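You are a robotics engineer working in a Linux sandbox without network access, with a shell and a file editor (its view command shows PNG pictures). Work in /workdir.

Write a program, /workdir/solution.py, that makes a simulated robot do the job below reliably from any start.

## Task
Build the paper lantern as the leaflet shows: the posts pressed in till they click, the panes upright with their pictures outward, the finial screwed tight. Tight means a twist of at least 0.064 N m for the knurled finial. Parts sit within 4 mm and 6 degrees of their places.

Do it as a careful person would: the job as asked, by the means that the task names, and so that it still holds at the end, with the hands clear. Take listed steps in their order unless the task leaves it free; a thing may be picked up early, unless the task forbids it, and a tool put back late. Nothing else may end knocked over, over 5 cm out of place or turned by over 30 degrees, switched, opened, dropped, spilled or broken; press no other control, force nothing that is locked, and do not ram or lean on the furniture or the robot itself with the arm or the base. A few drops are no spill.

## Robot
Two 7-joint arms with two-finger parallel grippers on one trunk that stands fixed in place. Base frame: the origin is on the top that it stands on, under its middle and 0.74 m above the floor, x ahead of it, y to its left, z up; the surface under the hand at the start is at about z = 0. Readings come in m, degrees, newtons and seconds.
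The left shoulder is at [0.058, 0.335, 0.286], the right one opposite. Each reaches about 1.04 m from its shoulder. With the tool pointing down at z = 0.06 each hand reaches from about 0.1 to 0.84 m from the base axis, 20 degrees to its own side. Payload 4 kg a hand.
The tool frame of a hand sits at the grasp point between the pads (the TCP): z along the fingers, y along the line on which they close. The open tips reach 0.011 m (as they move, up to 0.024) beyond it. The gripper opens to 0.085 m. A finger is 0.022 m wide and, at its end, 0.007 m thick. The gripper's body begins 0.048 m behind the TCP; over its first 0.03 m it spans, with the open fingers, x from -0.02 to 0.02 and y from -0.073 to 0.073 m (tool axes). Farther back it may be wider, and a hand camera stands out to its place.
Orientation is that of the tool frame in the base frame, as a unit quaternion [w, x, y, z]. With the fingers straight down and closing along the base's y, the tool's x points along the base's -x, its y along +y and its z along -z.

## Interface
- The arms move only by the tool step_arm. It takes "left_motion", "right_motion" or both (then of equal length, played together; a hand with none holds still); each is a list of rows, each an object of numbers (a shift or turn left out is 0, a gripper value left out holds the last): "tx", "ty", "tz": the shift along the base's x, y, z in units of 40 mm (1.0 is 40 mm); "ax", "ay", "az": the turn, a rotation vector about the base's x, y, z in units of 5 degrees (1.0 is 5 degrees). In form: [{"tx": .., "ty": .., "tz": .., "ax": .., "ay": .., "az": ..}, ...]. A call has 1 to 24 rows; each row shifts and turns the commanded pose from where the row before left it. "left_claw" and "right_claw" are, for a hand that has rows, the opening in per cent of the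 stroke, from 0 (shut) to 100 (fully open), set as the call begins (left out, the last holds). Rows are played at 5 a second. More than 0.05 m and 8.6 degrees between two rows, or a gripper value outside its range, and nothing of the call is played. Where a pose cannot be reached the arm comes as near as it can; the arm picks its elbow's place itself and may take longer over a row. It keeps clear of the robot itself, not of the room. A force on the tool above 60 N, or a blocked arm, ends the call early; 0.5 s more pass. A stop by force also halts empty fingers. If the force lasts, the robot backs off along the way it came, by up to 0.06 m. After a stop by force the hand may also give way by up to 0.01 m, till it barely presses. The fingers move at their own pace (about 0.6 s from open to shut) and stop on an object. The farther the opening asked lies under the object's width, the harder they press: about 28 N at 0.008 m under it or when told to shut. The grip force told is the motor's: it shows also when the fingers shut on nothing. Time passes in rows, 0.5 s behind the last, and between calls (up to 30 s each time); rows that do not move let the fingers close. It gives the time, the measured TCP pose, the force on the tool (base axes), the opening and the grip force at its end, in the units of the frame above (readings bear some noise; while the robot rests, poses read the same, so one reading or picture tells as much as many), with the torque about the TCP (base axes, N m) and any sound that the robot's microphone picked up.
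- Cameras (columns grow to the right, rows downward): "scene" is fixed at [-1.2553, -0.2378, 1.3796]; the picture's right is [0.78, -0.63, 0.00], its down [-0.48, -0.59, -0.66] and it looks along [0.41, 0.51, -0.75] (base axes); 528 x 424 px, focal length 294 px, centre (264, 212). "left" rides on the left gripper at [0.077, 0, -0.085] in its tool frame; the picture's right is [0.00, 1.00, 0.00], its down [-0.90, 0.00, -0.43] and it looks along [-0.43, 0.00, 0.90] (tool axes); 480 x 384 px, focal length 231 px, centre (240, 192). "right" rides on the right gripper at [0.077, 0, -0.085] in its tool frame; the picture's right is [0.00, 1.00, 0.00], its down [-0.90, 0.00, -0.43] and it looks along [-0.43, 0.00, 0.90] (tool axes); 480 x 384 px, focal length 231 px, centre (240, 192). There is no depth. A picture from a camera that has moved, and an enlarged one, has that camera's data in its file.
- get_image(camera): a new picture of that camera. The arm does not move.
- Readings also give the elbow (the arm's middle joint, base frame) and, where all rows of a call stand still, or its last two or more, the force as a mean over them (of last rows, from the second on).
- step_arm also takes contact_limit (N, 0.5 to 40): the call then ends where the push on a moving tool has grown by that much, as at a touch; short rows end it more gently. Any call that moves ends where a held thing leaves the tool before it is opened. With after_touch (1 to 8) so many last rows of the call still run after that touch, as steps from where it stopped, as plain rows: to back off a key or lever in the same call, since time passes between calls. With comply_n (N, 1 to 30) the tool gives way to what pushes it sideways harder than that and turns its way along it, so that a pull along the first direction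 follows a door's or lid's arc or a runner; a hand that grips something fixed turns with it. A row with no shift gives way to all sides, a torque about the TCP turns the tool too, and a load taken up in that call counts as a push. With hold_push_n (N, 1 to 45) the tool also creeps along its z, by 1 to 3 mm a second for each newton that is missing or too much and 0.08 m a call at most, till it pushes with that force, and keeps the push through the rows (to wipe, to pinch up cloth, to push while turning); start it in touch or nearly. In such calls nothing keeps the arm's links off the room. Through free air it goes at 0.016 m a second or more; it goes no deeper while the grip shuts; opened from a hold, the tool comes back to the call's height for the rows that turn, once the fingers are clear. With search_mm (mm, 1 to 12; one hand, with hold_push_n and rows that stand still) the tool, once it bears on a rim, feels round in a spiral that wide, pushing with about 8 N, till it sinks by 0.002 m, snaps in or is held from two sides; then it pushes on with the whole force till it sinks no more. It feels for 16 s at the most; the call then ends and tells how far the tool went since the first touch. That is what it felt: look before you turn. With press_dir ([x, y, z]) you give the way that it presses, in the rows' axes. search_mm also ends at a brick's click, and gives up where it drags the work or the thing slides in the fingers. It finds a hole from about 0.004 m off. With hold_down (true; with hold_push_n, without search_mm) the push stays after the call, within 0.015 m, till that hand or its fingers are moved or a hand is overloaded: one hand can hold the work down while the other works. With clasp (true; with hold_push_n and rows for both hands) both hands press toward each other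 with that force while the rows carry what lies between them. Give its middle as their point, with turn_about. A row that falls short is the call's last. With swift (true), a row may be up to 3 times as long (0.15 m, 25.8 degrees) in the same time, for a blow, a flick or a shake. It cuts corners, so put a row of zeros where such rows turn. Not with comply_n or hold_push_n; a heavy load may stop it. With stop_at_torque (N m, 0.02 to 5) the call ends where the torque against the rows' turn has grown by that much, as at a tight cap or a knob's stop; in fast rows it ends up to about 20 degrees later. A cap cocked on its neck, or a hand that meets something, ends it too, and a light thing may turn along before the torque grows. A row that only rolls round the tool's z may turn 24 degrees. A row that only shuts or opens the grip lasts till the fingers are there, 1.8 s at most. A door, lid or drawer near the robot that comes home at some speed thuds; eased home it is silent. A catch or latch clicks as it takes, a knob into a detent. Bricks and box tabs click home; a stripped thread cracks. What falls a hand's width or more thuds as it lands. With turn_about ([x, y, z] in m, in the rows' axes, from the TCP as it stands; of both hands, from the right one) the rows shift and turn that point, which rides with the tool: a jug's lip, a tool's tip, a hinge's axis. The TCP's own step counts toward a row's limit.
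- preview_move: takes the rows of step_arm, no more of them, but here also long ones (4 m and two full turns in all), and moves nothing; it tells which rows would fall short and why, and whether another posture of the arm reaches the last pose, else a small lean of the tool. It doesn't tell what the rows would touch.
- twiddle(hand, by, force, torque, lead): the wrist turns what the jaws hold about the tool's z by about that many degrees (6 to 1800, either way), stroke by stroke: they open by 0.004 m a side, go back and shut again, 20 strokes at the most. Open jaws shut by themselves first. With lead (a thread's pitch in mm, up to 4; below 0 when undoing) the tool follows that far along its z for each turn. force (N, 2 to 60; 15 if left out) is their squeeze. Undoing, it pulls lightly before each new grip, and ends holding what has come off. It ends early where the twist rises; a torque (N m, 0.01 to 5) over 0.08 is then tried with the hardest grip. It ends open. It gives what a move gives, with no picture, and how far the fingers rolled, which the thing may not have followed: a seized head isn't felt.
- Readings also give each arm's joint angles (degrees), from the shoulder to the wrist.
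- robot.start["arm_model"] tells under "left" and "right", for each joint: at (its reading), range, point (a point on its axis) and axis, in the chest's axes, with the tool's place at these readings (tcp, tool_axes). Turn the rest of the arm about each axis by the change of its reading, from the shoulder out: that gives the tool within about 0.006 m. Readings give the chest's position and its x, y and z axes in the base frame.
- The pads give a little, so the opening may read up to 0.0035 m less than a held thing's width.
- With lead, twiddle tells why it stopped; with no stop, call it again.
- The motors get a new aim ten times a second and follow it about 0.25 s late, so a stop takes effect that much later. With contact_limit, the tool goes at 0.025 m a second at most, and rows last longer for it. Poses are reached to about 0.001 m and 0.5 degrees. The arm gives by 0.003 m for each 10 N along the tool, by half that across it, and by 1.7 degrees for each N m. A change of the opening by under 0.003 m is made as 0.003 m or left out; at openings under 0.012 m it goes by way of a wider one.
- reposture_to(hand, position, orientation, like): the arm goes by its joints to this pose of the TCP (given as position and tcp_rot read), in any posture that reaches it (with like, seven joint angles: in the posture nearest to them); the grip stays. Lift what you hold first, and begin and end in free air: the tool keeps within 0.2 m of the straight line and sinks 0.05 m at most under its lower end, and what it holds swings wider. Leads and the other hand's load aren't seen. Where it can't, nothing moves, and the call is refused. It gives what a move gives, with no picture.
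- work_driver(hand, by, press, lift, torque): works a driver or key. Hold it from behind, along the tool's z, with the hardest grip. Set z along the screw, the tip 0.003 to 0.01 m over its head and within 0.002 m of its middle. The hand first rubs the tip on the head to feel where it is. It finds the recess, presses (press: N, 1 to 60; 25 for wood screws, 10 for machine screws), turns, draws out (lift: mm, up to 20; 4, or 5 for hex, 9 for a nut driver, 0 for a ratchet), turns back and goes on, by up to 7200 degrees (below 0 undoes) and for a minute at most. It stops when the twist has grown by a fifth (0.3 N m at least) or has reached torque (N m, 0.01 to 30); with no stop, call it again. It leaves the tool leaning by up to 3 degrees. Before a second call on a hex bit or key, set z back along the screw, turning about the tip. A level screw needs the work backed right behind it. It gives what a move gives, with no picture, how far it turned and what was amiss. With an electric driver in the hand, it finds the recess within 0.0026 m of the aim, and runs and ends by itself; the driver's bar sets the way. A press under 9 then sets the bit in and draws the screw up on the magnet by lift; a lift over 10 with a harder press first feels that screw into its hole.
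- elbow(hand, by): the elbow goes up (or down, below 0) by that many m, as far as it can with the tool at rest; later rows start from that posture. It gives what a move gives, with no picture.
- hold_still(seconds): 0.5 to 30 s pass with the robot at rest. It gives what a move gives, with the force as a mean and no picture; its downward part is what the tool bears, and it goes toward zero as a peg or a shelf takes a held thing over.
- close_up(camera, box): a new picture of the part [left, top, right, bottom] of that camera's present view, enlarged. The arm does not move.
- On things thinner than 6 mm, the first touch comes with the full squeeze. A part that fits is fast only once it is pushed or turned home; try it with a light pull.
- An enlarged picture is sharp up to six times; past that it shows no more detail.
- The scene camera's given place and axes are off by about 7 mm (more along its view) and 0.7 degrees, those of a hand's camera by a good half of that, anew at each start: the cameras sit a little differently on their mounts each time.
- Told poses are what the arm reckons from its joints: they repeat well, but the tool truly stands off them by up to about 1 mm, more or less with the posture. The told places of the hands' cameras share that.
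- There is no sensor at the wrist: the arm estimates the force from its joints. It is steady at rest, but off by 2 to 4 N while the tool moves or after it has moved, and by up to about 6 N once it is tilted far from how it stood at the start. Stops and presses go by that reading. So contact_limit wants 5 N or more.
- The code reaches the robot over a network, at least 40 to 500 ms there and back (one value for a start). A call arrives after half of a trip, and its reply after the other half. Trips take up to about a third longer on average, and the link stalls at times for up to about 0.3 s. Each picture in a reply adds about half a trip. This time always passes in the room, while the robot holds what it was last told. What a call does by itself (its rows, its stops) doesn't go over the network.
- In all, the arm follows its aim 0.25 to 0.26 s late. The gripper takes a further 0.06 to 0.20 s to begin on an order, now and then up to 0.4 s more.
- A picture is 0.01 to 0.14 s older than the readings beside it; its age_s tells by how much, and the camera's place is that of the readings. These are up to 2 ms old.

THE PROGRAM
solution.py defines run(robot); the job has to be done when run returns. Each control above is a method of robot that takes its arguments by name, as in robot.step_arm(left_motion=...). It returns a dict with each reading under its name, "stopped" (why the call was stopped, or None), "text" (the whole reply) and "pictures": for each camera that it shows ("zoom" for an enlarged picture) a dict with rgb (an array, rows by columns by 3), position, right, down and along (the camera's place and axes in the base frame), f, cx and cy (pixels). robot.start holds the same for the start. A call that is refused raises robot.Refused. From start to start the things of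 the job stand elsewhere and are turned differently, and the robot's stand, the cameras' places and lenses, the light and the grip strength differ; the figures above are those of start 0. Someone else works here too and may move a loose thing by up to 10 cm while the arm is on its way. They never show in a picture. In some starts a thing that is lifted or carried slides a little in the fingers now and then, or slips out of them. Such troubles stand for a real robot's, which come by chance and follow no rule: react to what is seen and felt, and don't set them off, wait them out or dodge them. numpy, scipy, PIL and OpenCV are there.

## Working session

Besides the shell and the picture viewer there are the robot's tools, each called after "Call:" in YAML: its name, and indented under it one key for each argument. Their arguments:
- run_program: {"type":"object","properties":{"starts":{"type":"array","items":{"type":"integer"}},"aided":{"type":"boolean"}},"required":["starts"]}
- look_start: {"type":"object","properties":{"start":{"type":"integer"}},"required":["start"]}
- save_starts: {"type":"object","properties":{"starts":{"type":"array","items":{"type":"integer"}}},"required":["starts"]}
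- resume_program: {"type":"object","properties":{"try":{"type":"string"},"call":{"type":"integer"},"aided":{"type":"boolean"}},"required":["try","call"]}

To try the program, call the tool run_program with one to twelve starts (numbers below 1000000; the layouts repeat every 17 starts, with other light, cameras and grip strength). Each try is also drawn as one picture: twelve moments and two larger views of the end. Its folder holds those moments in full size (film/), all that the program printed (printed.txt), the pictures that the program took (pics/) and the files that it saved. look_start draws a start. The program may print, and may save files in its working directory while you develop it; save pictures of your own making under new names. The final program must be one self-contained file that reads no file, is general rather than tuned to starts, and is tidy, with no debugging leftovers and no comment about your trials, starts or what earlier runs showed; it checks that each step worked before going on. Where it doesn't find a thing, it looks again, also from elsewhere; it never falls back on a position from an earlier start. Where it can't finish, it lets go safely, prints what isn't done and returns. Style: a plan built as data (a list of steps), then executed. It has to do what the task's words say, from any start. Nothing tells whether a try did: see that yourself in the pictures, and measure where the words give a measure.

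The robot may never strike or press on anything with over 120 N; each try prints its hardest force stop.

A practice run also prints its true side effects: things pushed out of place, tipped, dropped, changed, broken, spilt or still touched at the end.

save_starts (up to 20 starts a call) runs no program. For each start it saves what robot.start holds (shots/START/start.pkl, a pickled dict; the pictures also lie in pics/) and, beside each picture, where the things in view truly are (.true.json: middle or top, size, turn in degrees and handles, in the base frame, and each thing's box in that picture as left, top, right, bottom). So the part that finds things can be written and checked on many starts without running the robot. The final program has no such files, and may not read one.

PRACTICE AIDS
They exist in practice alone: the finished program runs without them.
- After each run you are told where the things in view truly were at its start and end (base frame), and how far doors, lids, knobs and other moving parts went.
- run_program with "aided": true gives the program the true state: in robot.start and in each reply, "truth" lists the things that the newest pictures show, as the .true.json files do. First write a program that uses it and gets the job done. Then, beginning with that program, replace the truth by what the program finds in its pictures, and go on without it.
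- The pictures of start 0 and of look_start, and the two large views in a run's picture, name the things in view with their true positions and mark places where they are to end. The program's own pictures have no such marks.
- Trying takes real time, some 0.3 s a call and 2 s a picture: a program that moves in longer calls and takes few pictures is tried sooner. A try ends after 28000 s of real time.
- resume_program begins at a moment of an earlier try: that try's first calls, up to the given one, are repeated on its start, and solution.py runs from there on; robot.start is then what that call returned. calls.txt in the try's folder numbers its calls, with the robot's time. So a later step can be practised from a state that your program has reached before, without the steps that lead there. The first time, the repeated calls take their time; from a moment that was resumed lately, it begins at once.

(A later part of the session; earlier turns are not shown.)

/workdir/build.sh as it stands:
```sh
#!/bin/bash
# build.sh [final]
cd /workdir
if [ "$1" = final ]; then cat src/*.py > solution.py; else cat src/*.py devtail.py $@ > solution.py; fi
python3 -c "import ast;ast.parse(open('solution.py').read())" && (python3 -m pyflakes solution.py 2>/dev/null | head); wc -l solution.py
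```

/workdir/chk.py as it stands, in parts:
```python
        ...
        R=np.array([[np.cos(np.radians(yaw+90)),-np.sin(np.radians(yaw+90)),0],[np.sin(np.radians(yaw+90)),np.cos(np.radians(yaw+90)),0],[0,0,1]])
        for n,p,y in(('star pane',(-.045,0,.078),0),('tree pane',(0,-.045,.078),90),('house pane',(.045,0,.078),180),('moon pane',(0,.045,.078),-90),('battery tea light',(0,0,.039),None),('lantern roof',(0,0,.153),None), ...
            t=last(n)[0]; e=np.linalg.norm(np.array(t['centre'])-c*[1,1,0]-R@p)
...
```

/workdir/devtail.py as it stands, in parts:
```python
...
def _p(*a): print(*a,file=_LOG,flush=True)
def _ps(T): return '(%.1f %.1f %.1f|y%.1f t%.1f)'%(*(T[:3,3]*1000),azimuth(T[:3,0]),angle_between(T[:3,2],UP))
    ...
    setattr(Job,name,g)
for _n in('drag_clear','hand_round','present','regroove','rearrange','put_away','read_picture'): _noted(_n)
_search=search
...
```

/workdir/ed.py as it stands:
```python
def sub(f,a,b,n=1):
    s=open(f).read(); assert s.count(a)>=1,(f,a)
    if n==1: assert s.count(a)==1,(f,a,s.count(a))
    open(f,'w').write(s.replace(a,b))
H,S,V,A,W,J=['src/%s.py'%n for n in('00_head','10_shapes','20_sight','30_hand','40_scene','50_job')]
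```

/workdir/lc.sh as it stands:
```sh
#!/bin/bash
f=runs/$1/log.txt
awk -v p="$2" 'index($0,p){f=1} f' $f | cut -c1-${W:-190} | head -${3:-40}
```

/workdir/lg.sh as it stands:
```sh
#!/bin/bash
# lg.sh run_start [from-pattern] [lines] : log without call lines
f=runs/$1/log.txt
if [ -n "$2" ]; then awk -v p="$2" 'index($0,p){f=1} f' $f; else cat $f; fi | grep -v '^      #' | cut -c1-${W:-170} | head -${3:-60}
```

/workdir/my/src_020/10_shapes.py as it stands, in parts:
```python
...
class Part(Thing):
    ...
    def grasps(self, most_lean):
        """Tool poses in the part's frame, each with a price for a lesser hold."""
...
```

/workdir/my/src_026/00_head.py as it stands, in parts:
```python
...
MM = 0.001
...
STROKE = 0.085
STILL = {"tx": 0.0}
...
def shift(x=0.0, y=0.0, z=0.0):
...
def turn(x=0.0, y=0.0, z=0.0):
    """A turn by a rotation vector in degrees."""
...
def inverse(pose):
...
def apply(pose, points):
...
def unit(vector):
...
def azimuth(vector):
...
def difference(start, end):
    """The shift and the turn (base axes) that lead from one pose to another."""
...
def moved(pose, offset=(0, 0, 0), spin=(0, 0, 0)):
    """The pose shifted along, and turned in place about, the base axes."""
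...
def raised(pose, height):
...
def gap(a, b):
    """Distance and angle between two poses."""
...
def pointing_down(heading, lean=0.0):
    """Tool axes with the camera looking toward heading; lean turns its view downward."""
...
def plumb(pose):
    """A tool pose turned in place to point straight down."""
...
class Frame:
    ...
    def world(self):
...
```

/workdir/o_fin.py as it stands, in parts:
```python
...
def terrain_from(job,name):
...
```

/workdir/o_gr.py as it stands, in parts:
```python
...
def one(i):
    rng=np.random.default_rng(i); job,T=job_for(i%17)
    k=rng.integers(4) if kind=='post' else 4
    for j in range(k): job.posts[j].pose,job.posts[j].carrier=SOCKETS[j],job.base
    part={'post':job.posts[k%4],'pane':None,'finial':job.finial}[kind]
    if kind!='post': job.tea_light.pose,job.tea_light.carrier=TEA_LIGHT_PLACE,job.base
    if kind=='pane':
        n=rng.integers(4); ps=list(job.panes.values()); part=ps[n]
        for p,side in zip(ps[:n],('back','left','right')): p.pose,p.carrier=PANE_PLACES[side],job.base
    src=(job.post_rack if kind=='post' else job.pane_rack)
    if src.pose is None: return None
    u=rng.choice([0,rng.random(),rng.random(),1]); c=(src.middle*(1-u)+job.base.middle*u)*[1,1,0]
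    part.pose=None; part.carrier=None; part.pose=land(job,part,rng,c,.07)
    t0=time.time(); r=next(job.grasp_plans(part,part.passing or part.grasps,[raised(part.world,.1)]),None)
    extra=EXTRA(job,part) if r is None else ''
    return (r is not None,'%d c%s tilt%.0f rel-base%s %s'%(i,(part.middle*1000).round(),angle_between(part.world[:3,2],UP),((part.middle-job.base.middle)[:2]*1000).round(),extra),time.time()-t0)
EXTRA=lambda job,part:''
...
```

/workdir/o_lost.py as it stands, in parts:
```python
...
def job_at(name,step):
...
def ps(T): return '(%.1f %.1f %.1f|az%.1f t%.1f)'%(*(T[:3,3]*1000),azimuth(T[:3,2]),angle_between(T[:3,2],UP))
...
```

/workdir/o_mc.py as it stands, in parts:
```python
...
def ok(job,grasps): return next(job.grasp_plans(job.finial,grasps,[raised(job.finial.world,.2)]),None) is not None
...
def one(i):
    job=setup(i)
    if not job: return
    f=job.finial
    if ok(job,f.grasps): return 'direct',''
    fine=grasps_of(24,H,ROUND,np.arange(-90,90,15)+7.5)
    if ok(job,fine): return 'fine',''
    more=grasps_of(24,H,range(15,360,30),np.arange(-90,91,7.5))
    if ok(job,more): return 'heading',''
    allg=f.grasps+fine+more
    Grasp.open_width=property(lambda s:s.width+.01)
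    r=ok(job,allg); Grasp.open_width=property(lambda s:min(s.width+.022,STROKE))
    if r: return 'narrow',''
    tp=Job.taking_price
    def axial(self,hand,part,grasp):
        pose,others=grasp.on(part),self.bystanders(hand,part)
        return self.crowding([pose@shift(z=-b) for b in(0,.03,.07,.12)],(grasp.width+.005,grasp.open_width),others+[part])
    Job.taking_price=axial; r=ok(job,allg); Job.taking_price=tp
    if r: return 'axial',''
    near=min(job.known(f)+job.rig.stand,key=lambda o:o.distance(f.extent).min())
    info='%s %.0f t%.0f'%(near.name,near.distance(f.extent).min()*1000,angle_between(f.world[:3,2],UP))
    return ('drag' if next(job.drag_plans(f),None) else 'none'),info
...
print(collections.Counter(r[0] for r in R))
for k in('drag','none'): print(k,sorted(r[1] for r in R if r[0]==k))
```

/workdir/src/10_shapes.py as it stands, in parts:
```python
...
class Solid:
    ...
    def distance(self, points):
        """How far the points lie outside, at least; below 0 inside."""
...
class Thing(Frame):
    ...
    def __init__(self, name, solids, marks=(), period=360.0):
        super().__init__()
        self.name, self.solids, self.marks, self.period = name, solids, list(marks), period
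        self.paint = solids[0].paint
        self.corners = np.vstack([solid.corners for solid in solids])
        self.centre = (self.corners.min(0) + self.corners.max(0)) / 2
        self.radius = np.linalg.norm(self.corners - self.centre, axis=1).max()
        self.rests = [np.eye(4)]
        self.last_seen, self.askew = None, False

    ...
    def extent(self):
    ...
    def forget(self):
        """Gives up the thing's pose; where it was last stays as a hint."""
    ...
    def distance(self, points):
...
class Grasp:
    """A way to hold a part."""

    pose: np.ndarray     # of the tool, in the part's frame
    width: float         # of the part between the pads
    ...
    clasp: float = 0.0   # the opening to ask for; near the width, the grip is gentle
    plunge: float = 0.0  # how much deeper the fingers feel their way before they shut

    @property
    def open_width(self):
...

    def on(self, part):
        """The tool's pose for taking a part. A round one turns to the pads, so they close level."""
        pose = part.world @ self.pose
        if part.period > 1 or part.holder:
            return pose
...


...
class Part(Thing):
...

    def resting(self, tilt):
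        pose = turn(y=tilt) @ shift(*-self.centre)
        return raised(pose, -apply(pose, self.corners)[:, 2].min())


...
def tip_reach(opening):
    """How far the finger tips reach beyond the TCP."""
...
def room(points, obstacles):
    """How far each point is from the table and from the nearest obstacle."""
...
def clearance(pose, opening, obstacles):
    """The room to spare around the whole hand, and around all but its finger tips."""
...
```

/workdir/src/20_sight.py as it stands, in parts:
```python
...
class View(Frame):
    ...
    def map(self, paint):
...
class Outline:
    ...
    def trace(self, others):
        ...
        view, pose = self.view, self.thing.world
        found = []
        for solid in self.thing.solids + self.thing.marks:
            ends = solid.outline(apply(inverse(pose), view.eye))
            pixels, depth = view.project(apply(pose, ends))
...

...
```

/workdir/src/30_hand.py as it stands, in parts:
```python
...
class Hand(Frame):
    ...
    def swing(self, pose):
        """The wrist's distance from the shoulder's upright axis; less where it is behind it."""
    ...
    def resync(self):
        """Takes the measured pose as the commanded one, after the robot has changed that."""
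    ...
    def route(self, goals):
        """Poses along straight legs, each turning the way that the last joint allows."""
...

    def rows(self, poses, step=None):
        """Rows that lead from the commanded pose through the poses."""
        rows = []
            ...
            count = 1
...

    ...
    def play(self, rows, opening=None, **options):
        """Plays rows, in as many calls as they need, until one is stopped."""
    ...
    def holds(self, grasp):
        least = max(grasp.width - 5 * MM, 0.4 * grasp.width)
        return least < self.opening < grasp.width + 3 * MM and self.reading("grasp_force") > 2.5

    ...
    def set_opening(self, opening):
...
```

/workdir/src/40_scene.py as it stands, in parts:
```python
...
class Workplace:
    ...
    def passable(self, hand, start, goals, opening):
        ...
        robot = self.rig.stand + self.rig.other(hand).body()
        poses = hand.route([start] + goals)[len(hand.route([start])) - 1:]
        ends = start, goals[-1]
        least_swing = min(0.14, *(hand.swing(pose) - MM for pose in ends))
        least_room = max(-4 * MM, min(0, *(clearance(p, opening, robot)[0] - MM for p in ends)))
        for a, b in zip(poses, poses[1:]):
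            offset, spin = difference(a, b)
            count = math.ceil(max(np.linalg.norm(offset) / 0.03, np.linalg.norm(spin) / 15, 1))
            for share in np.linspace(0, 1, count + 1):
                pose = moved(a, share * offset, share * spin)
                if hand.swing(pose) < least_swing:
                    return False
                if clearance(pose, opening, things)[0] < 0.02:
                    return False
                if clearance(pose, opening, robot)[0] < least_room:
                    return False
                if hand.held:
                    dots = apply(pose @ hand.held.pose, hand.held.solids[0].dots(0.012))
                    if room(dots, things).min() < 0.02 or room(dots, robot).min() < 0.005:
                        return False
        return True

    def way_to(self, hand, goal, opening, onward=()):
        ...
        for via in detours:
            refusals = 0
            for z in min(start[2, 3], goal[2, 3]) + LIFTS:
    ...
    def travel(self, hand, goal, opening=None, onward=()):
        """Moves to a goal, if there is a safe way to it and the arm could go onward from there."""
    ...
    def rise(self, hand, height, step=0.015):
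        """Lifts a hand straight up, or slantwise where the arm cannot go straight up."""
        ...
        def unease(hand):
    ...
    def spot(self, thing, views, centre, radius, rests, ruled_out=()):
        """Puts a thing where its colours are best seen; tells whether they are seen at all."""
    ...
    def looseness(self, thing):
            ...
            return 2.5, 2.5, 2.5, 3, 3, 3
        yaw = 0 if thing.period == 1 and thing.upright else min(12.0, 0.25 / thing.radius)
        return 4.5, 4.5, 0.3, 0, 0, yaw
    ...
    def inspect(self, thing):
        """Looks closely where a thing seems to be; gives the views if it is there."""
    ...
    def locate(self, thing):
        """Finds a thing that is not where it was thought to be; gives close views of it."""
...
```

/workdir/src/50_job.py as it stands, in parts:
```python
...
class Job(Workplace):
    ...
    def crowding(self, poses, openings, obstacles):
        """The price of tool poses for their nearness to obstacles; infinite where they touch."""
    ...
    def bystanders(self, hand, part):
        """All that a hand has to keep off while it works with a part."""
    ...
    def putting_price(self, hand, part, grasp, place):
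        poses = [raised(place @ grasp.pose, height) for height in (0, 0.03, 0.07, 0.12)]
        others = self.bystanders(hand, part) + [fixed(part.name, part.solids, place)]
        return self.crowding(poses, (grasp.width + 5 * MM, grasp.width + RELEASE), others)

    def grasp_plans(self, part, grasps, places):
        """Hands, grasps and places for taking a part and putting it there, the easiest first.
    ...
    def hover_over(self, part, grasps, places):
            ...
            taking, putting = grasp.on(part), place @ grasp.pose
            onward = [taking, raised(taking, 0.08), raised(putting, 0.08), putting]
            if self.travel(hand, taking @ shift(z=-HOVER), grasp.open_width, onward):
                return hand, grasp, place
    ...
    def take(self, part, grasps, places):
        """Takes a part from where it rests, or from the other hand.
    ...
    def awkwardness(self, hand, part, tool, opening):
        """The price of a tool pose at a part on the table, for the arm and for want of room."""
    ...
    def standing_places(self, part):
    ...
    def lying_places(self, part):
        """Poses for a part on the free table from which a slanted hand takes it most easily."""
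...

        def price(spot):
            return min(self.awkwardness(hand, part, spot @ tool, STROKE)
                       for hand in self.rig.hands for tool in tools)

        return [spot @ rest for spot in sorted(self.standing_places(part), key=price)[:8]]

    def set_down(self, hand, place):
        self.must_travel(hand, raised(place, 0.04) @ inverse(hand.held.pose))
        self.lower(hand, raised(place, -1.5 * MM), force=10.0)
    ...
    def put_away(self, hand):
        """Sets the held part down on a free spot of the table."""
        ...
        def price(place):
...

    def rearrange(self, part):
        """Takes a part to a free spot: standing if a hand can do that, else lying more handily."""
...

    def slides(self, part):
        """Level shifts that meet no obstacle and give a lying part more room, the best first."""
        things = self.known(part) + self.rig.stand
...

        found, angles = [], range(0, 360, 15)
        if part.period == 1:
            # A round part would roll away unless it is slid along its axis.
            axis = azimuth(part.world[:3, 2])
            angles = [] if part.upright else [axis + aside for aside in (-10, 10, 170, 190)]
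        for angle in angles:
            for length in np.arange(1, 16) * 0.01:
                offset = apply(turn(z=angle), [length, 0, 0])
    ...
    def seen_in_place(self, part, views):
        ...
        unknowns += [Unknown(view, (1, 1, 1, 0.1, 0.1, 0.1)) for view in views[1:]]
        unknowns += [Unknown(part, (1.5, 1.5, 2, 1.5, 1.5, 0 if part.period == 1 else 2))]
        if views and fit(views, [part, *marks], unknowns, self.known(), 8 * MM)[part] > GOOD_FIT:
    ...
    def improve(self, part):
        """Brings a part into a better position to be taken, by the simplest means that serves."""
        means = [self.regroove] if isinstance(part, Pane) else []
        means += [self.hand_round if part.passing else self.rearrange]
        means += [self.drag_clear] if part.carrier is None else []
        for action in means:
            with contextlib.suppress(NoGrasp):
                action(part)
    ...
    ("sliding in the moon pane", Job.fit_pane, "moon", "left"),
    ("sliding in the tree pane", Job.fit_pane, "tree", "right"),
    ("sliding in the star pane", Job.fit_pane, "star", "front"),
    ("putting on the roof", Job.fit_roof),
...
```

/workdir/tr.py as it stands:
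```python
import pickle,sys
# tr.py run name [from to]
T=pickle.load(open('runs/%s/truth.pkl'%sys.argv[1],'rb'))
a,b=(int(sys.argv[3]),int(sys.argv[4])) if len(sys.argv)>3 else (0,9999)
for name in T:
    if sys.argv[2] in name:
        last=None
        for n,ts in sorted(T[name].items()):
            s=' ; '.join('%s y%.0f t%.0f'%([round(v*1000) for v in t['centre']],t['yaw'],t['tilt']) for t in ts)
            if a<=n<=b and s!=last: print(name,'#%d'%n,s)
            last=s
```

```bash
cd /workdir && W=170 ./lg.sh 027_start207 'DROP tea' 80 | grep -v -E "search|no hand can take" | cut -c1-150 | head -36; python3 tr.py 027_start207 "battery tea light" | tr '\n' ';' | sed 's/battery tea light//g'
```

```text
   DROP tea light (197.0 33.6 163.8|y-37.6 t0.1) share 0.52
   TROUBLE t456 the tea light has left the fingers
   track048 t475 tea light 0.85 (192.5 4.1 23.4|y77.1 t133.3) [180.   9.  10.] r0.22 views 2 call 279 cpu1.8 true [([0.184, 0.001, 0.014], 133)]
   fit049 t504 tea light 0.32 (184.2 8.5 0.2|y0.0 t0.0) | tea l[-3.3,1.5,0.2,0,0,0] cpu0.1
   fit050 t504 tea light 0.18 (190.1 10.8 19.1|y-150.0 t90.0) | tea l[0.1,0.3,0.1,0,0,4.9] cpu0.1
   fit051 t504 tea light 0.32 (184.9 2.0 26.4|y-127.5 t133.0) | tea l[1.9,2.1,-0.1,0,0,7.8] cpu0.1
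   track052 t510 tea light 0.94 (190.2 12.9 24.2|y153.8 t133.3) [183.   1.  11.] r0.07 views 3 call 293 cpu3.2 true [([0.184, 0.001, 0.014], 133)]
  > rearrange tea light t510
  > drag_clear tea light t510
   track053 t551 tea light 0.81 (192.1 5.6 21.1|y73.5 t129.5) [178.  10.   9.] r0.22 views 2 call 310 cpu1.6 true [([0.184, 0.002, 0.013], 133)]
   fit054 t571 tea light 0.32 (183.2 9.2 0.2|y0.0 t0.0) | tea l[-3.1,0.8,0.2,0,0,0] cpu0.1
   fit055 t571 tea light 0.22 (188.6 11.5 19.2|y-140.5 t90.0) | tea l[-0.3,1.1,0.2,0,0,1.6] cpu0.1
   fit056 t571 tea light 0.29 (183.4 3.2 26.4|y-129.0 t133.0) | tea l[1.9,1.7,-0.1,0,0,6.4] cpu0.1
   track057 t576 tea light 0.94 (188.7 14.0 23.8|y-43.9 t132.9) [182.   2.  11.] r0.07 views 3 call 322 cpu3.2 true [([0.184, 0.002, 0.013], 133)]
  > rearrange tea light t576
  > drag_clear tea light t576
   track058 t616 tea light 0.76 (192.3 5.7 21.2|y59.9 t126.4) [178.  11.  10.] r0.22 views 2 call 339 cpu1.7 true [([0.184, 0.002, 0.013], 133)]
   fit059 t636 tea light 0.32 (183.3 9.3 0.2|y0.0 t0.0) | tea l[-2.6,0.5,0.2,0,0,0] cpu0.1
   fit060 t636 tea light 0.24 (192.6 7.8 19.0|y-170.3 t90.0) | tea l[2.1,1.7,0,0,0,-8.9] cpu0.1
   fit061 t636 tea light 0.96 (189.5 14.2 25.8|y61.6 t133.0) | tea l[1.0,1.1,-0.7,0,0,5.6] cpu0.1
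  > rearrange tea light t636
  > drag_clear tea light t636
   track062 t682 tea light 0.79 (192.9 6.2 22.9|y72.1 t131.2) [179.  11.  10.] r0.22 views 2 call 366 cpu1.6 true [([0.184, 0.002, 0.013], 133)]
   fit063 t702 tea light 0.30 (183.3 9.9 0.3|y0.0 t0.0) | tea l[-2.1,1.0,0.3,0,0,0] cpu0.1
   fit064 t702 tea light 0.25 (192.5 8.1 19.0|y-171.8 t90.0) | tea l[2.3,2.4,0.1,0,0,-10.4] cpu0.1
   fit065 t702 tea light 0.95 (189.6 14.7 26.1|y61.6 t133.0) | tea l[1.6,-0.5,-0.3,0,0,5.6] cpu0.1
  > rearrange tea light t702
  > drag_clear tea light t702
   track066 t740 tea light 0.83 (169.0 35.3 20.0|y11.8 t93.4) [172.  17.  19.] r0.22 views 2 call 391 cpu1.7 true [([0.173, 0.017, 0.019], 91)]
   fit067 t764 tea light 0.14 (167.4 32.3 0.0|y0.0 t0.0) | tea l[-1.0,5.6,0,0,0,0] cpu0.1
   fit068 t764 tea light 0.60 (171.9 17.4 18.7|y99.8 t90.0) | tea l[0.3,-0.5,-0.2,0,0,3.7] cpu0.1
   fit069 t764 tea light 0.24 (166.3 40.4 26.5|y97.4 t133.0) | tea l[-2.3,7.9,0,0,0,3.0] cpu0.1
   track070 t770 tea light 0.82 (168.7 35.4 19.1|y8.4 t91.1) [172.  17.  19.] r0.07 views 3 call 404 cpu2.8 true [([0.173, 0.017, 0.019], 91)]
  > rearrange tea light t770
  > drag_clear tea light t770
   TROUBLE t770 the tea light cannot be slid clear
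 #1 [123, 56, 19] y-147 t0; #266 [123, 56, 49] y-147 t0; #267 [123, 56, 48] y-147 t0; #268 [197, 34, 182] y176 t0; #269 [185, 3, 14] y119 t131; #270 [184, 1, 14] y118 t133; #301 [184, 2, 14] y117 t133; #302 [184, 2, 13] y117 t133; #381 [176, -8, 19] y101 t171; #382 [173, 17, 19] y168 t91; #440 [172, 17, 19] y170 t91; #442 [172, 17, 49] y170 t91; #444 [581, -401, 59] y97 t92; #445 [582, -401, 19] y101 t91; #446 [584, -404, 19] y115 t91; #465 [584, -404, 49] y115 t91; #467 [451, -501, 60] y-119 t9; #468 [451, -501, 21] y-119 t7; #469 [452, -501, 19] y-119 t0; #485 [451, -501, 49] y-119 t0; #487 [300, 1, 187] y-119 t0; #489 [301, 1, 68] y-119 t0; #490 [300, 1, 59] y-119 t0; #496 [301, 0, 49] y-119 t0; #497 [301, 0, 39] y-119 t0; #606 [304, -3, 39] y-122 t0;
```

```bash
cd /workdir && cat > my/e3.py <<'E'
import sys; sys.path.insert(0,'/workdir')
from ed import *
sub(S,'''    plunge: float = 0.0  # how much deeper the fingers feel their way before they shut
''','''    plunge: float = 0.0  # how much deeper the fingers feel their way before they shut
    play: float = 0.005  # how much narrower the part may prove, once they are shut
''')
sub(A,'''        least = max(grasp.width - 5 * MM, 0.4 * grasp.width)
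''','''        least = max(grasp.width - grasp.play, 0.2 * grasp.width, 1 * MM)
''')
sub(S,'''    def resting(self, tilt):
        pose = turn(y=tilt) @ shift(*-self.centre)
        return raised(pose, -apply(pose, self.corners)[:, 2].min())
''','''    def grounded(self, attitude):
        """The part's pose in some attitude, on the table at the origin."""
        pose = shift(*-apply(attitude, self.centre)) @ attitude
        return raised(pose, -apply(pose, self.corners)[:, 2].min())

    def resting(self, tilt):
        return self.grounded(turn(y=tilt))

    def rough_grasps(self):
        """Grasps from all sides, however the part lies. The jaws turn and centre it as they shut."""
        found, floor = [], self.extent[:, 2].min()
        for heading, lean, aside in itertools.product(
                range(0, 360, 15), range(-45, 46, 15), (0.0, -0.015, 0.015)):
            attitude = pointing_down(heading, lean)
            across = (self.extent - self.middle) @ attitude[:3, 1]
            width = np.ptp(across) + 2 * abs(aside)
            tips = self.middle + (aside + (across.min() + across.max()) / 2) * attitude[:3, 1]
            spare = tips[2] - floor - 11 * MM * abs(attitude[2, 0]) - 3 * MM
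            tool = shift(*tips) @ attitude @ shift(z=min(spare, 8 * MM) - tip_reach(0.024))
            found.append(Grasp(inverse(self.world) @ tool, width, abs(aside) / 0.015,
                               clasp=self.grasps[0].clasp, play=width - 15 * MM))
        return found
''')
sub(J,'''    def slides(self, part):
''','''    def fish_out(self, part):
        """Takes a small part out of a tight corner, by any hold, and lays it on a free spot."""
        def places():
            return [spot @ part.grounded(part.world) for spot in self.standing_places(part)]

        place = self.take(part, part.rough_grasps(), places)
        self.set_down(part.holder, place)
        self.locate(part)

    def slides(self, part):
''')
sub(J,'''        means += [self.hand_round if part.passing else self.rearrange]
''','''        means += [self.hand_round if part.passing else self.rearrange]
        means += [self.fish_out] if part.period == 1 else []
''')
# lying places
sub(J,'''        def price(spot):
            return min(self.awkwardness(hand, part, spot @ tool, STROKE)
                       for hand in self.rig.hands for tool in tools)

        return [spot @ rest for spot in sorted(self.standing_places(part), key=price)[:8]]
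''','''        def price(spot):
            return max(min(self.awkwardness(hand, part, shift(*roll) @ spot @ tool, STROKE)
                           for hand in self.rig.hands for tool in tools)
                       for roll in itertools.product((-0.015, 0.015), repeat=2))

        spots = [spot for spot in self.standing_places(part) if gap(spot, part.world)[0] > 0.06]
        return [spot @ rest for spot in sorted(spots, key=price)[:6]]
''')
sub(J,'''        others = self.bystanders(hand, part)
        return self.unease(hand, tool) + self.crowding([raised(tool, 4 * MM)], [opening], others)
''','''        price, others = self.unease(hand, tool), self.bystanders(hand, part)
        if price < math.inf:
            price += self.crowding([raised(tool, 4 * MM)], [opening], others)
        return price
''')
# detours
sub(A,'''    def rows(self, poses, step=None):
''','''    def course(self, start, goals):
        """Closely spaced poses on the route from a start through the goals."""
        poses, dense = self.route([start] + goals)[len(self.route([start])) - 1:], [start]
        for a, b in zip(poses, poses[1:]):
            offset, spin = difference(a, b)
            count = math.ceil(max(np.linalg.norm(offset) / 0.03, np.linalg.norm(spin) / 15, 1))
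            dense += [moved(a, offset * k / count, spin * k / count) for k in range(1, count + 1)]
        return dense

    def detours(self, start, goal):
        """Lists of poses to go by: none, farther out from the shoulder, or pointing down."""
        poses = self.course(start, [goal])
        halfway = poses[len(poses) // 2]
        outward = unit((halfway[:3, 3] - self.shoulder) * [1, 1, 0] + [0.03, 0, 0])
        near, far = moved(halfway, 0.1 * outward), moved(halfway, 0.2 * outward)
        if max(start[2, 2], goal[2, 2]) < -0.95:
            return [[], [near], [far]]
        first, last = plumb(start), plumb(goal)
        return [[], [near], [first, last], [first, plumb(near), last], [far]]

    def easiest_way(self, start, goal):
        """The poses to a goal by the first detour that does not strain the arm."""
        def strain(way):
            return max(0.95, *map(self.strain, self.course(start, way)))

        return min((via + [goal] for via in self.detours(start, goal)), key=strain)

    def rows(self, poses, step=None):
''')
s=open(W).read()
a=s.index("        poses = hand.route([start] + goals)"); b=s.index("            refusals = 0")
s=s[:a]+'''        ends = start, goals[-1]
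        least_swing = min(0.14, *(hand.swing(pose) - MM for pose in ends))
        least_room = max(-4 * MM, min(0, *(clearance(p, opening, robot)[0] - MM for p in ends)))
        for pose in hand.course(start, goals):
            if (hand.swing(pose) < least_swing or clearance(pose, opening, things)[0] < 0.02
                    or clearance(pose, opening, robot)[0] < least_room):
                return False
            if hand.held:
                dots = apply(pose @ hand.held.pose, hand.held.solids[0].dots(0.012))
                if room(dots, things).min() < 0.02 or room(dots, robot).min() < 0.005:
                    return False
        return True

    def way_to(self, hand, goal, opening, onward=()):
        """Poses that lead up, across and down to a goal, as low and straight as is safe."""
        start = hand.aim
        for via in hand.detours(start, goal):
'''+s[b:]
open(W,'w').write(s)
sub(J,'''            onward = [taking, raised(taking, 0.08), raised(putting, 0.08), putting]
''','''            lifted = raised(taking, 0.08)
            onward = [taking, lifted, *hand.easiest_way(lifted, raised(putting, 0.08)), putting]
''')
E
python3 my/e3.py; sed -i "s/'rearrange','put_away'/'rearrange','fish_out','put_away'/" devtail.py
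python3 - <<'E'
s=open('/workdir/o_mc.py').read()
a=s.index("    fine=grasps_of"); b=s.index("    near=min(")
s=s[:a]+"    t0=time.time()\n    if ok(job,f.rough_grasps()): return 'rough','%.0f'%(time.time()-t0)\n"+s[b:]
s=s.replace("for k in('drag','none')","for k in('rough','drag','none')")
open('/workdir/o_mc.py','w').write(s)
E
time python3 o_mc.py end 120; GAP=10 python3 o_mc.py start 120
```

```text
Counter({'direct': 64, 'rough': 52, 'none': 2, 'drag': 2})
rough ['0', '0', '1', '1', '1', '1', '1', '1', '1', '1', '1', '1', '1', '1', '1', '1', '1', '1', '1', '1', '2', '2', '2', '2', '2', '2', '2', '2', '2', '2', '2', '2', '2', '2', '2', '2', '2', '2', '2', '2', '2', '2', '2', '3', '3', '3', '3', '3', '3', '4', '4', '4']
drag ['base 10 t121', 'base 5 t90']
none ['base 4 t90', 'base 40 t90']
Counter({'direct': 104, 'rough': 16})
rough ['0', '0', '1', '1', '1', '1', '1', '1', '1', '1', '1', '2', '2', '2', '2', '2']
drag []
none []
real	1m39.362s
user	3m14.375s
sys	0m0.344s
```

```bash
cd /workdir && cat > my/e4.py <<'E'
import sys; sys.path.insert(0,'/workdir')
from ed import *
sub(A,"max(grasp.width - grasp.play, 0.2 * grasp.width, 1 * MM)","max(grasp.width - grasp.play, 1 * MM)")
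s=open(J).read()
a=s.index("    def rearrange(self, part):"); b=s.index("    def slides(self, part):")
s=s[:a]+'''    def move_aside(self, part, grasps, places):
        """Takes a part to one of some places on the table, and finds it there."""
        place = self.take(part, grasps, places)
        self.set_down(part.holder, place)
        if not self.inspect(part):
            self.locate(part)

    def stand_aside(self, part):
        self.move_aside(part, part.grasps, lambda: self.standing_places(part))

    def lay_aside(self, part):
        self.move_aside(part, part.grasps, lambda: self.lying_places(part))

    def fish_out(self, part):
        """Takes a small part out of a tight corner, by any hold, and puts it down as it is."""
        def places():
            return [spot @ part.grounded(part.world) for spot in self.standing_places(part)]

        self.move_aside(part, part.rough_grasps(), places)

'''+s[b:]
open(J,'w').write(s)
sub(J,'''        found, angles = [], range(0, 360, 15)
        if part.period == 1:
            # A round part would roll away unless it is slid along its axis.
            axis = azimuth(part.world[:3, 2])
            angles = [] if part.upright else [axis + aside for aside in (-10, 10, 170, 190)]
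        for angle in angles:
''','''        found = []
        for angle in range(0, 360, 15):
''')
sub(J,'''        means = [self.regroove] if isinstance(part, Pane) else []
        means += [self.hand_round if part.passing else self.rearrange]
        means += [self.fish_out] if part.period == 1 else []
        means += [self.drag_clear] if part.carrier is None else []
''','''        if part.round:
            means = [self.stand_aside, self.lay_aside, self.fish_out]
        else:
            means = [self.regroove] if isinstance(part, Pane) else []
            means += [self.hand_round if part.passing else self.stand_aside]
            means += [self.drag_clear] if part.carrier is None else []
''')
sub(S,'''        self.paint = solids[0].paint
''','''        self.paint, self.round = solids[0].paint, period == 1
''')
sub(S,"if part.period > 1 or part.holder:","if part.holder or not part.round:")
sub(W,"0 if thing.period == 1 and thing.upright","0 if thing.round and thing.upright")
sub(J,"0 if part.period == 1 else 2","0 if part.round else 2")
sub(S,'''"""The tool's pose for taking a part. A round one turns to the pads, so they close level."""''','''"""The tool's pose for taking a part. A round one turns to the pads: they close level."""''')
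sub(S,'''"""Grasps from all sides, however the part lies. The jaws turn and centre it as they shut."""''','''"""Grasps from all sides, however the part lies: the jaws turn and centre it."""''')
E
python3 my/e4.py; sed -i "s/'rearrange','fish_out'/'stand_aside','lay_aside','fish_out'/" devtail.py; grep -n "period == 1" src/*.py; awk 'length>100 {print FILENAME":"FNR": "$0}' src/*.py
cat > o_tea.py <<'E'
from o_fin import *
job=job_at('027_start215',9); terrain_from(job,'027_start215'); t=job.tea_light; b=job.base.world
rng=np.random.default_rng(0); import collections; C=collections.Counter(); bad=[]
for k in range(50):
    tilt=rng.choice([0,0,12,90,133])
    while True:
        xy=rng.uniform(-.055,.055,2); P=b@shift(*xy,.026)@turn(z=rng.uniform(0,360))@t.resting(tilt)
        if min(p.distance(apply(P,t.corners)).min() for p in job.posts)>0: break
    t.pose=P; t.carrier=None
    ok=lambda g:next(job.grasp_plans(t,g,[raised(t.world,.2)]),None) is not None
    r='direct' if ok(t.grasps) else 'rough' if ok(t.rough_grasps()) else 'none'; C[r]+=1
    if r=='none': bad.append((int(tilt),(xy*1000).round().tolist()))
print(C,bad)
t.pose=shift(.325,.003,.0255); print(ok(t.rough_grasps()))
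job=job_at('027_start209',4); terrain_from(job,'027_start209'); f=job.finial
f.pose=shift(.3988,.5243,.0118)@turn(z=119.9)@turn(y=90)
t0=time.time(); print([ps(p) for p in job.lying_places(f)],time.time()-t0)
E
time python3 o_tea.py
```

```text
src/10_shapes.py:76:        self.paint, self.round = solids[0].paint, period == 1
Counter({'rough': 33, 'none': 9, 'direct': 8}) [(133, [50.0, -0.0]), (90, [26.0, 13.0]), (133, [6.0, 34.0]), (0, [50.0, -14.0]), (12, [-15.0, -46.0]), (0, [-17.0, 54.0]), (0, [-11.0, 45.0]), (133, [-9.0, 42.0]), (12, [-12.0, -47.0])]
True
['(352.1 -493.8 11.6|az60.0 t90.0)', '(500.0 -495.9 11.6|az90.0 t90.0)', '(340.0 454.1 11.6|az90.0 t90.0)', '(430.0 -495.9 11.6|az90.0 t90.0)', '(348.0 456.2 11.6|az120.0 t90.0)', '(346.2 -487.9 11.6|az30.0 t90.0)'] 2.392570734024048
real	2m26.534s
user	2m24.531s
sys	0m0.074s
```

```bash
cd /workdir && W=230 ./lc.sh 027_start214 'DROP star' 170 | grep -v -E "search|no hand can take|preview|home_in" | grep -B3 -A1 -E "left the fingers|> " | cut -c1-215 | head -50;  python3 tr.py 027_start214 "star pane" | tr '\n' ';' | sed 's/star pane//g'
```

```text
   DROP star pane (249.6 321.6 165.3|y16.2 t0.1) share 0.25
      #383 t605.1 step r n3 {'right_claw': 19.3} P[250.6, 279.6, 266.8] F[1.3, 0.5, -0.7] w15.9/0 J42,57,-78,59,55,82,4 heard: thud
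      #384 t606.9 step r n4 {'right_claw': 0.0} P[250.7, 279.6, 266.7] F[1.4, 0.4, -1.0] w0.0/27 J42,57,-78,60,55,82,4 
   TROUBLE t607 the star pane has left the fingers
      #386 t612.6 step r n24  P[365.8, -537.2, 412.7] F[-0.6, 1.0, -0.8] w0.0/27 J-87,33,-99,79,36,104,-86 
--
   fit077 t625 pane rack 0.85 (226.8 253.7 -0.3|y16.8 t0.0) | pane [-0.9,-0.5,-0.1,0,0,0.3] cpu0.0
      #396 t628.1 step l n9 {'left_claw': 100.0} P[386.6, 311.7, 239.3] F[-0.3, 0.6, 0.4] w84.9/0 J13,25,24,95,-14,88,-6 
   fit078 t628 star pane 0.10 (248.3 320.6 5.8|y16.3 t1.2) | star [0.2,-0.1,0,-0.2,1.1,-0.5] cpu0.0
  > read_picture star pane t628
   snow doubtful False (248.3 320.6 5.8|y16.3 t1.2)
--
      #408 t641.4 step l n13 {'left_claw': 100.0} P[247.9, 326.0, 164.9] F[-0.4, 1.1, 0.7] w84.9/0 J17,4,28,135,-10,52,-21 
      #411 t643.8 step l n6 {'left_claw': 100.0} P[263.6, 280.5, 165.1] F[-0.3, 1.7, 2.0] w84.9/0 J31,9,23,130,-6,54,-4 
   track080 t644 star pane 0.97 (143.2 269.9 23.4|y-32.9 t89.8) [194. 283.  24.] r0.11 views 3 call 412 cpu2.4 true [([0.193, 0.283, 0.023], 90)]
  > read_picture star pane t644
   snow doubtful True (143.2 269.9 23.4|y147.1 t89.8)
  > regroove star pane t644
  > hand_round star pane t644
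   grasp star pane right pick (193.7 283.1 36.4|y14.6 t179.6) strain 0.00 place (193.7 283.1 136.4|y14.6 t179.6) strain 0.17 cpu0.2
--
      #430 t672.0 step r n3 {'contact_limit': 5.0} P[206.9, 285.7, 33.1] F[-0.8, -0.4, 1.5] w85.2/0 J57,70,-52,60,51,71,91 stopped in row 3 (right hand): the force on the tool changed by as much as was asked; the co
      #431 t674.3 step r n4 {'right_claw': 88.2} P[207.2, 286.1, 36.2] F[-0.3, -1.2, 5.1] w79.2/18 J57,69,-52,59,51,72,92 
      #433 t676.0 step r n5  P[207.0, 285.9, 63.3] F[-0.1, 0.7, -0.3] w78.9/17 J57,67,-53,58,49,74,92 
  > present right t676
      #435 t680.6 step r n17  P[413.1, 91.5, 295.9] F[-0.1, -0.5, -1.3] w78.9/20 J-26,60,-81,116,152,-6,125 
--
   fit083 t686 star pane 0.97 (445.8 84.5 238.1|y-89.4 t34.8) | star [-0.6,-0.7,-0.8,-0.5,-0.6,0.3] cpu0.1
   fit084 t686 star pane 0.82 (446.4 83.8 237.1|y-89.4 t34.6) | star [-11.3,-0.6,-1.4,-0.4,-0.9,0.4] cpu0.1
   fit085 t686 star pane 0.43 (440.1 87.1 247.1|y-90.4 t34.7) | star [0.3,-0.5,-1.3,0.5,-0.5,0.5] cpu0.1
  > read_picture star pane t686
   snow doubtful False (394.3 114.5 323.9|y-89.4 t145.2)
  > present right t686
      #453 t689.4 step r n16  P[412.8, 59.5, 302.2] F[-0.5, 1.7, -0.4] w75.6/0 J-30,52,-79,117,147,-12,127 stopped in row 1 (right hand): the held thing left the tool; the commanded pose is now the measured one
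   TROUBLE t689 the star pane has left the fingers
      #455 t694.6 step r n16  P[369.7, -570.1, 420.3] F[1.2, 2.2, 1.5] w75.6/0 J-8,10,36,76,175,-94,134 
--
      #477 t733.3 step l n13 {'left_claw': 100.0} P[449.9, 110.9, 143.3] F[-0.3, 0.8, 0.7] w84.9/0 J44,36,18,90,-5,66,34 
      #480 t737.9 step l n17 {'left_claw': 100.0} P[470.2, 215.5, 143.5] F[0.0, -0.2, 1.4] w84.9/0 J34,36,40,98,-32,67,-22 
   track089 t738 star pane 0.98 (392.2 216.0 1.1|y-61.6 t89.8) [418. 170.   1.] r0.11 views 3 call 481 cpu2.3 true [([0.416, 0.17, 0.001], 90)]
  > read_picture star pane t738
   snow doubtful True (392.2 216.0 1.1|y118.4 t89.8)
  > regroove star pane t738
  > hand_round star pane t738
   grasp star pane left pick (417.7 170.4 14.0|y-60.8 t179.8) strain 0.48 place (417.7 170.4 114.0|y-60.8 t179.8) strain 0.00 cpu0.1
--
      #488 t751.1 step l n3 {'contact_limit': 5.0} P[417.5, 172.2, 11.2] F[-0.3, 1.1, 3.4] w85.2/1 J31,40,10,118,-18,23,55 
      #489 t753.0 step l n4 {'left_claw': 88.2} P[418.6, 171.8, 13.6] F[0.9, 0.1, 8.3] w78.9/18 J31,39,10,118,-18,23,54 
      #491 t754.7 step l n5  P[418.0, 172.1, 40.6] F[0.3, 0.8, -0.3] w78.9/18 J32,36,12,118,-16,28,53 
  > present left t755
 #1 [246, 321, 58] y-74 t3; #312 [245, 321, 58] y-74 t4; #380 [247, 322, 88] y-74 t0; #381 [248, 322, 88] y-74 t0; #382 [249, 322, 217] y-74 t0; #383 [193, 283, 23] y-76 t90; #433 [192, 283, 51] y-76 t90; #434 [192, 283, 50] y-76 t90; #435 [420, 100, 280] y11 t145; #437 [419, 100, 280] y11 t145; #441 [420, 101, 280] y11 t145; #442 [419, 100, 280] y11 t145; #444 [420, 100, 280] y11 t145; #445 [419, 100, 280] y11 t145; #446 [426, 109, 272] y19 t146; #447 [440, 147, 27] y34 t99; #448 [416, 170, 1] y29 t90; #489 [418, 171, 1] y29 t90; #491 [418, 171, 28] y29 t90; #492 [417, 171, 28] y29 t90; #493 [424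, 173, 1] y31 t90; #527 [425, 173, 1] y31 t90; #529 [424, 173, 28] y31 t90; #531 [418, -100, 282] y169 t145; #539 [420, -11, 278] y20 t61; #540 [419, -1, 281] y0 t46; #542 [418, -1, 280] y0 t46; #543 [418, -1, 281] y0 t46; #548 [419, -1, 281] y0 t46; #549 [418, -1, 281] y0 t46; #560 [255, -1, 221] y-89 t0; #562 [254, 0, 200] y-90 t0; #563 [255, 0, 200] y-90 t0; #568 [255, 3, 190] y-90 t4; #569 [255, 1, 163] y-90 t0; #570 [255, 1, 78] y-90 t0;
```

```bash
cd /workdir && W=330 ./lc.sh 027_start210 'DROP roof' 60 | grep -v -E "search|no hand can take|preview|home_in" | grep -B4 -A3 -E "did not arrive" | cut -c1-300 | head -12;  python3 tr.py 027_start210 "lantern roof" | tr '\n' ';' | sed 's/lantern roof//g'; echo; python3 tr.py 027_start207 "tree pane" | tr '\n' ';' | sed 's/tree pane//g'
```

```text
 #1 [350, -175, 29] y-80 t0; #554 [351, -175, 29] y-79 t0; #556 [350, -175, 29] y-79 t0; #588 [350, -176, 59] y-79 t0; #590 [350, -175, 102] y-79 t0; #591 [350, -173, 29] y-79 t0; #621 [351, -172, 29] y-79 t0; #623 [351, -173, 59] y-79 t0; #625 [250, 50, 199] y-90 t0; #627 [251, 49, 177] y-90 t0; #633 [250, 50, 163] y-90 t0; #634 [251, 49, 164] y-90 t0; #635 [250, 49, 153] y-90 t0; #693 [251, 49, 153] y-90 t0; #697 [250, 49, 153] y-90 t0; #711 [251, 49, 153] y-90 t0; #712 [251, 50, 153] y-90 t0; #713 [251, 51, 153] y-90 t0; #716 [251, 51, 153] y-89 t0; #717 [250, 51, 153] y-90 t0;
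 #1 [284, 225, 58] y-94 t3; #522 [284, 225, 58] y-94 t4; #554 [284, 225, 58] y-93 t4; #584 [280, 224, 88] y-93 t0; #586 [300, -23, 222] y-8 t0; #587 [305, -32, 78] y2 t5; #604 [305, -35, 79] y3 t2; #606 [305, -42, 199] y2 t0; #608 [300, -45, 222] y0 t0; #609 [300, -45, 221] y0 t0; #610 [301, -48, 201] y-3 t0; #616 [297, -48, 192] y-3 t4; #617 [297, -48, 191] y-3 t4; #618 [300, -48, 164] y-3 t0; #619 [300, -48, 78] y-3 t0; #620 [301, -48, 78] y-3 t0;
```

```bash
cd /workdir && cat > my/x_fish.py <<'E'

# ---- practice harness: drops small parts into tight spots
_R=[None]
def _spoil(job,part,grasps,where,tilt):
    if _R[0] is None: _R[0]=np.random.default_rng(int(job.rig.robot.start['pictures']['scene']['rgb'].sum()))
    r=_R[0]
    if part.holder: job.put_away(part.holder)
    job.take(part,grasps,lambda:[raised(part.world,.15)])
    hand=part.holder
    for _ in range(60):
        P=job.base.world@where(r)@turn(z=r.uniform(0,360))@turn(y=tilt*r.uniform(.5,1))
        tool=P@inverse(part.pose)
        if job.unease(hand,tool)<math.inf and P[0,3]<.47 and job.travel(hand,tool): break
    _p('   DROP',part.name,_ps(part.world))
    hand.held=None; hand.set_opening(part.grasp.width+.02); hand.play([STILL]*8); part.forget(); hand.resync()
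    job.rise(hand,.05)
def _tea(job): _spoil(job,job.tea_light,job.tea_light.grasps,lambda r:shift(*r.uniform(-.018,.018,2),.175),20)
def _fin(job): _spoil(job,job.finial,job.finial.grasps,lambda r:turn(z=90*r.integers(4))@shift(r.uniform(.085,.11),r.uniform(-.05,.05),.17),60)
_P=PLAN[:9]
for _k in range(3): _P+=[('spoil tea',_tea),PLAN[9]]
for _k in range(4): _P+=[('spoil finial',_fin),PLAN[4]]
_PLAN+=[('spoil tea',),('spoil finial',)]
PLAN=_P
E
./build.sh my/x_fish.py
```

```text
2770 solution.py
```

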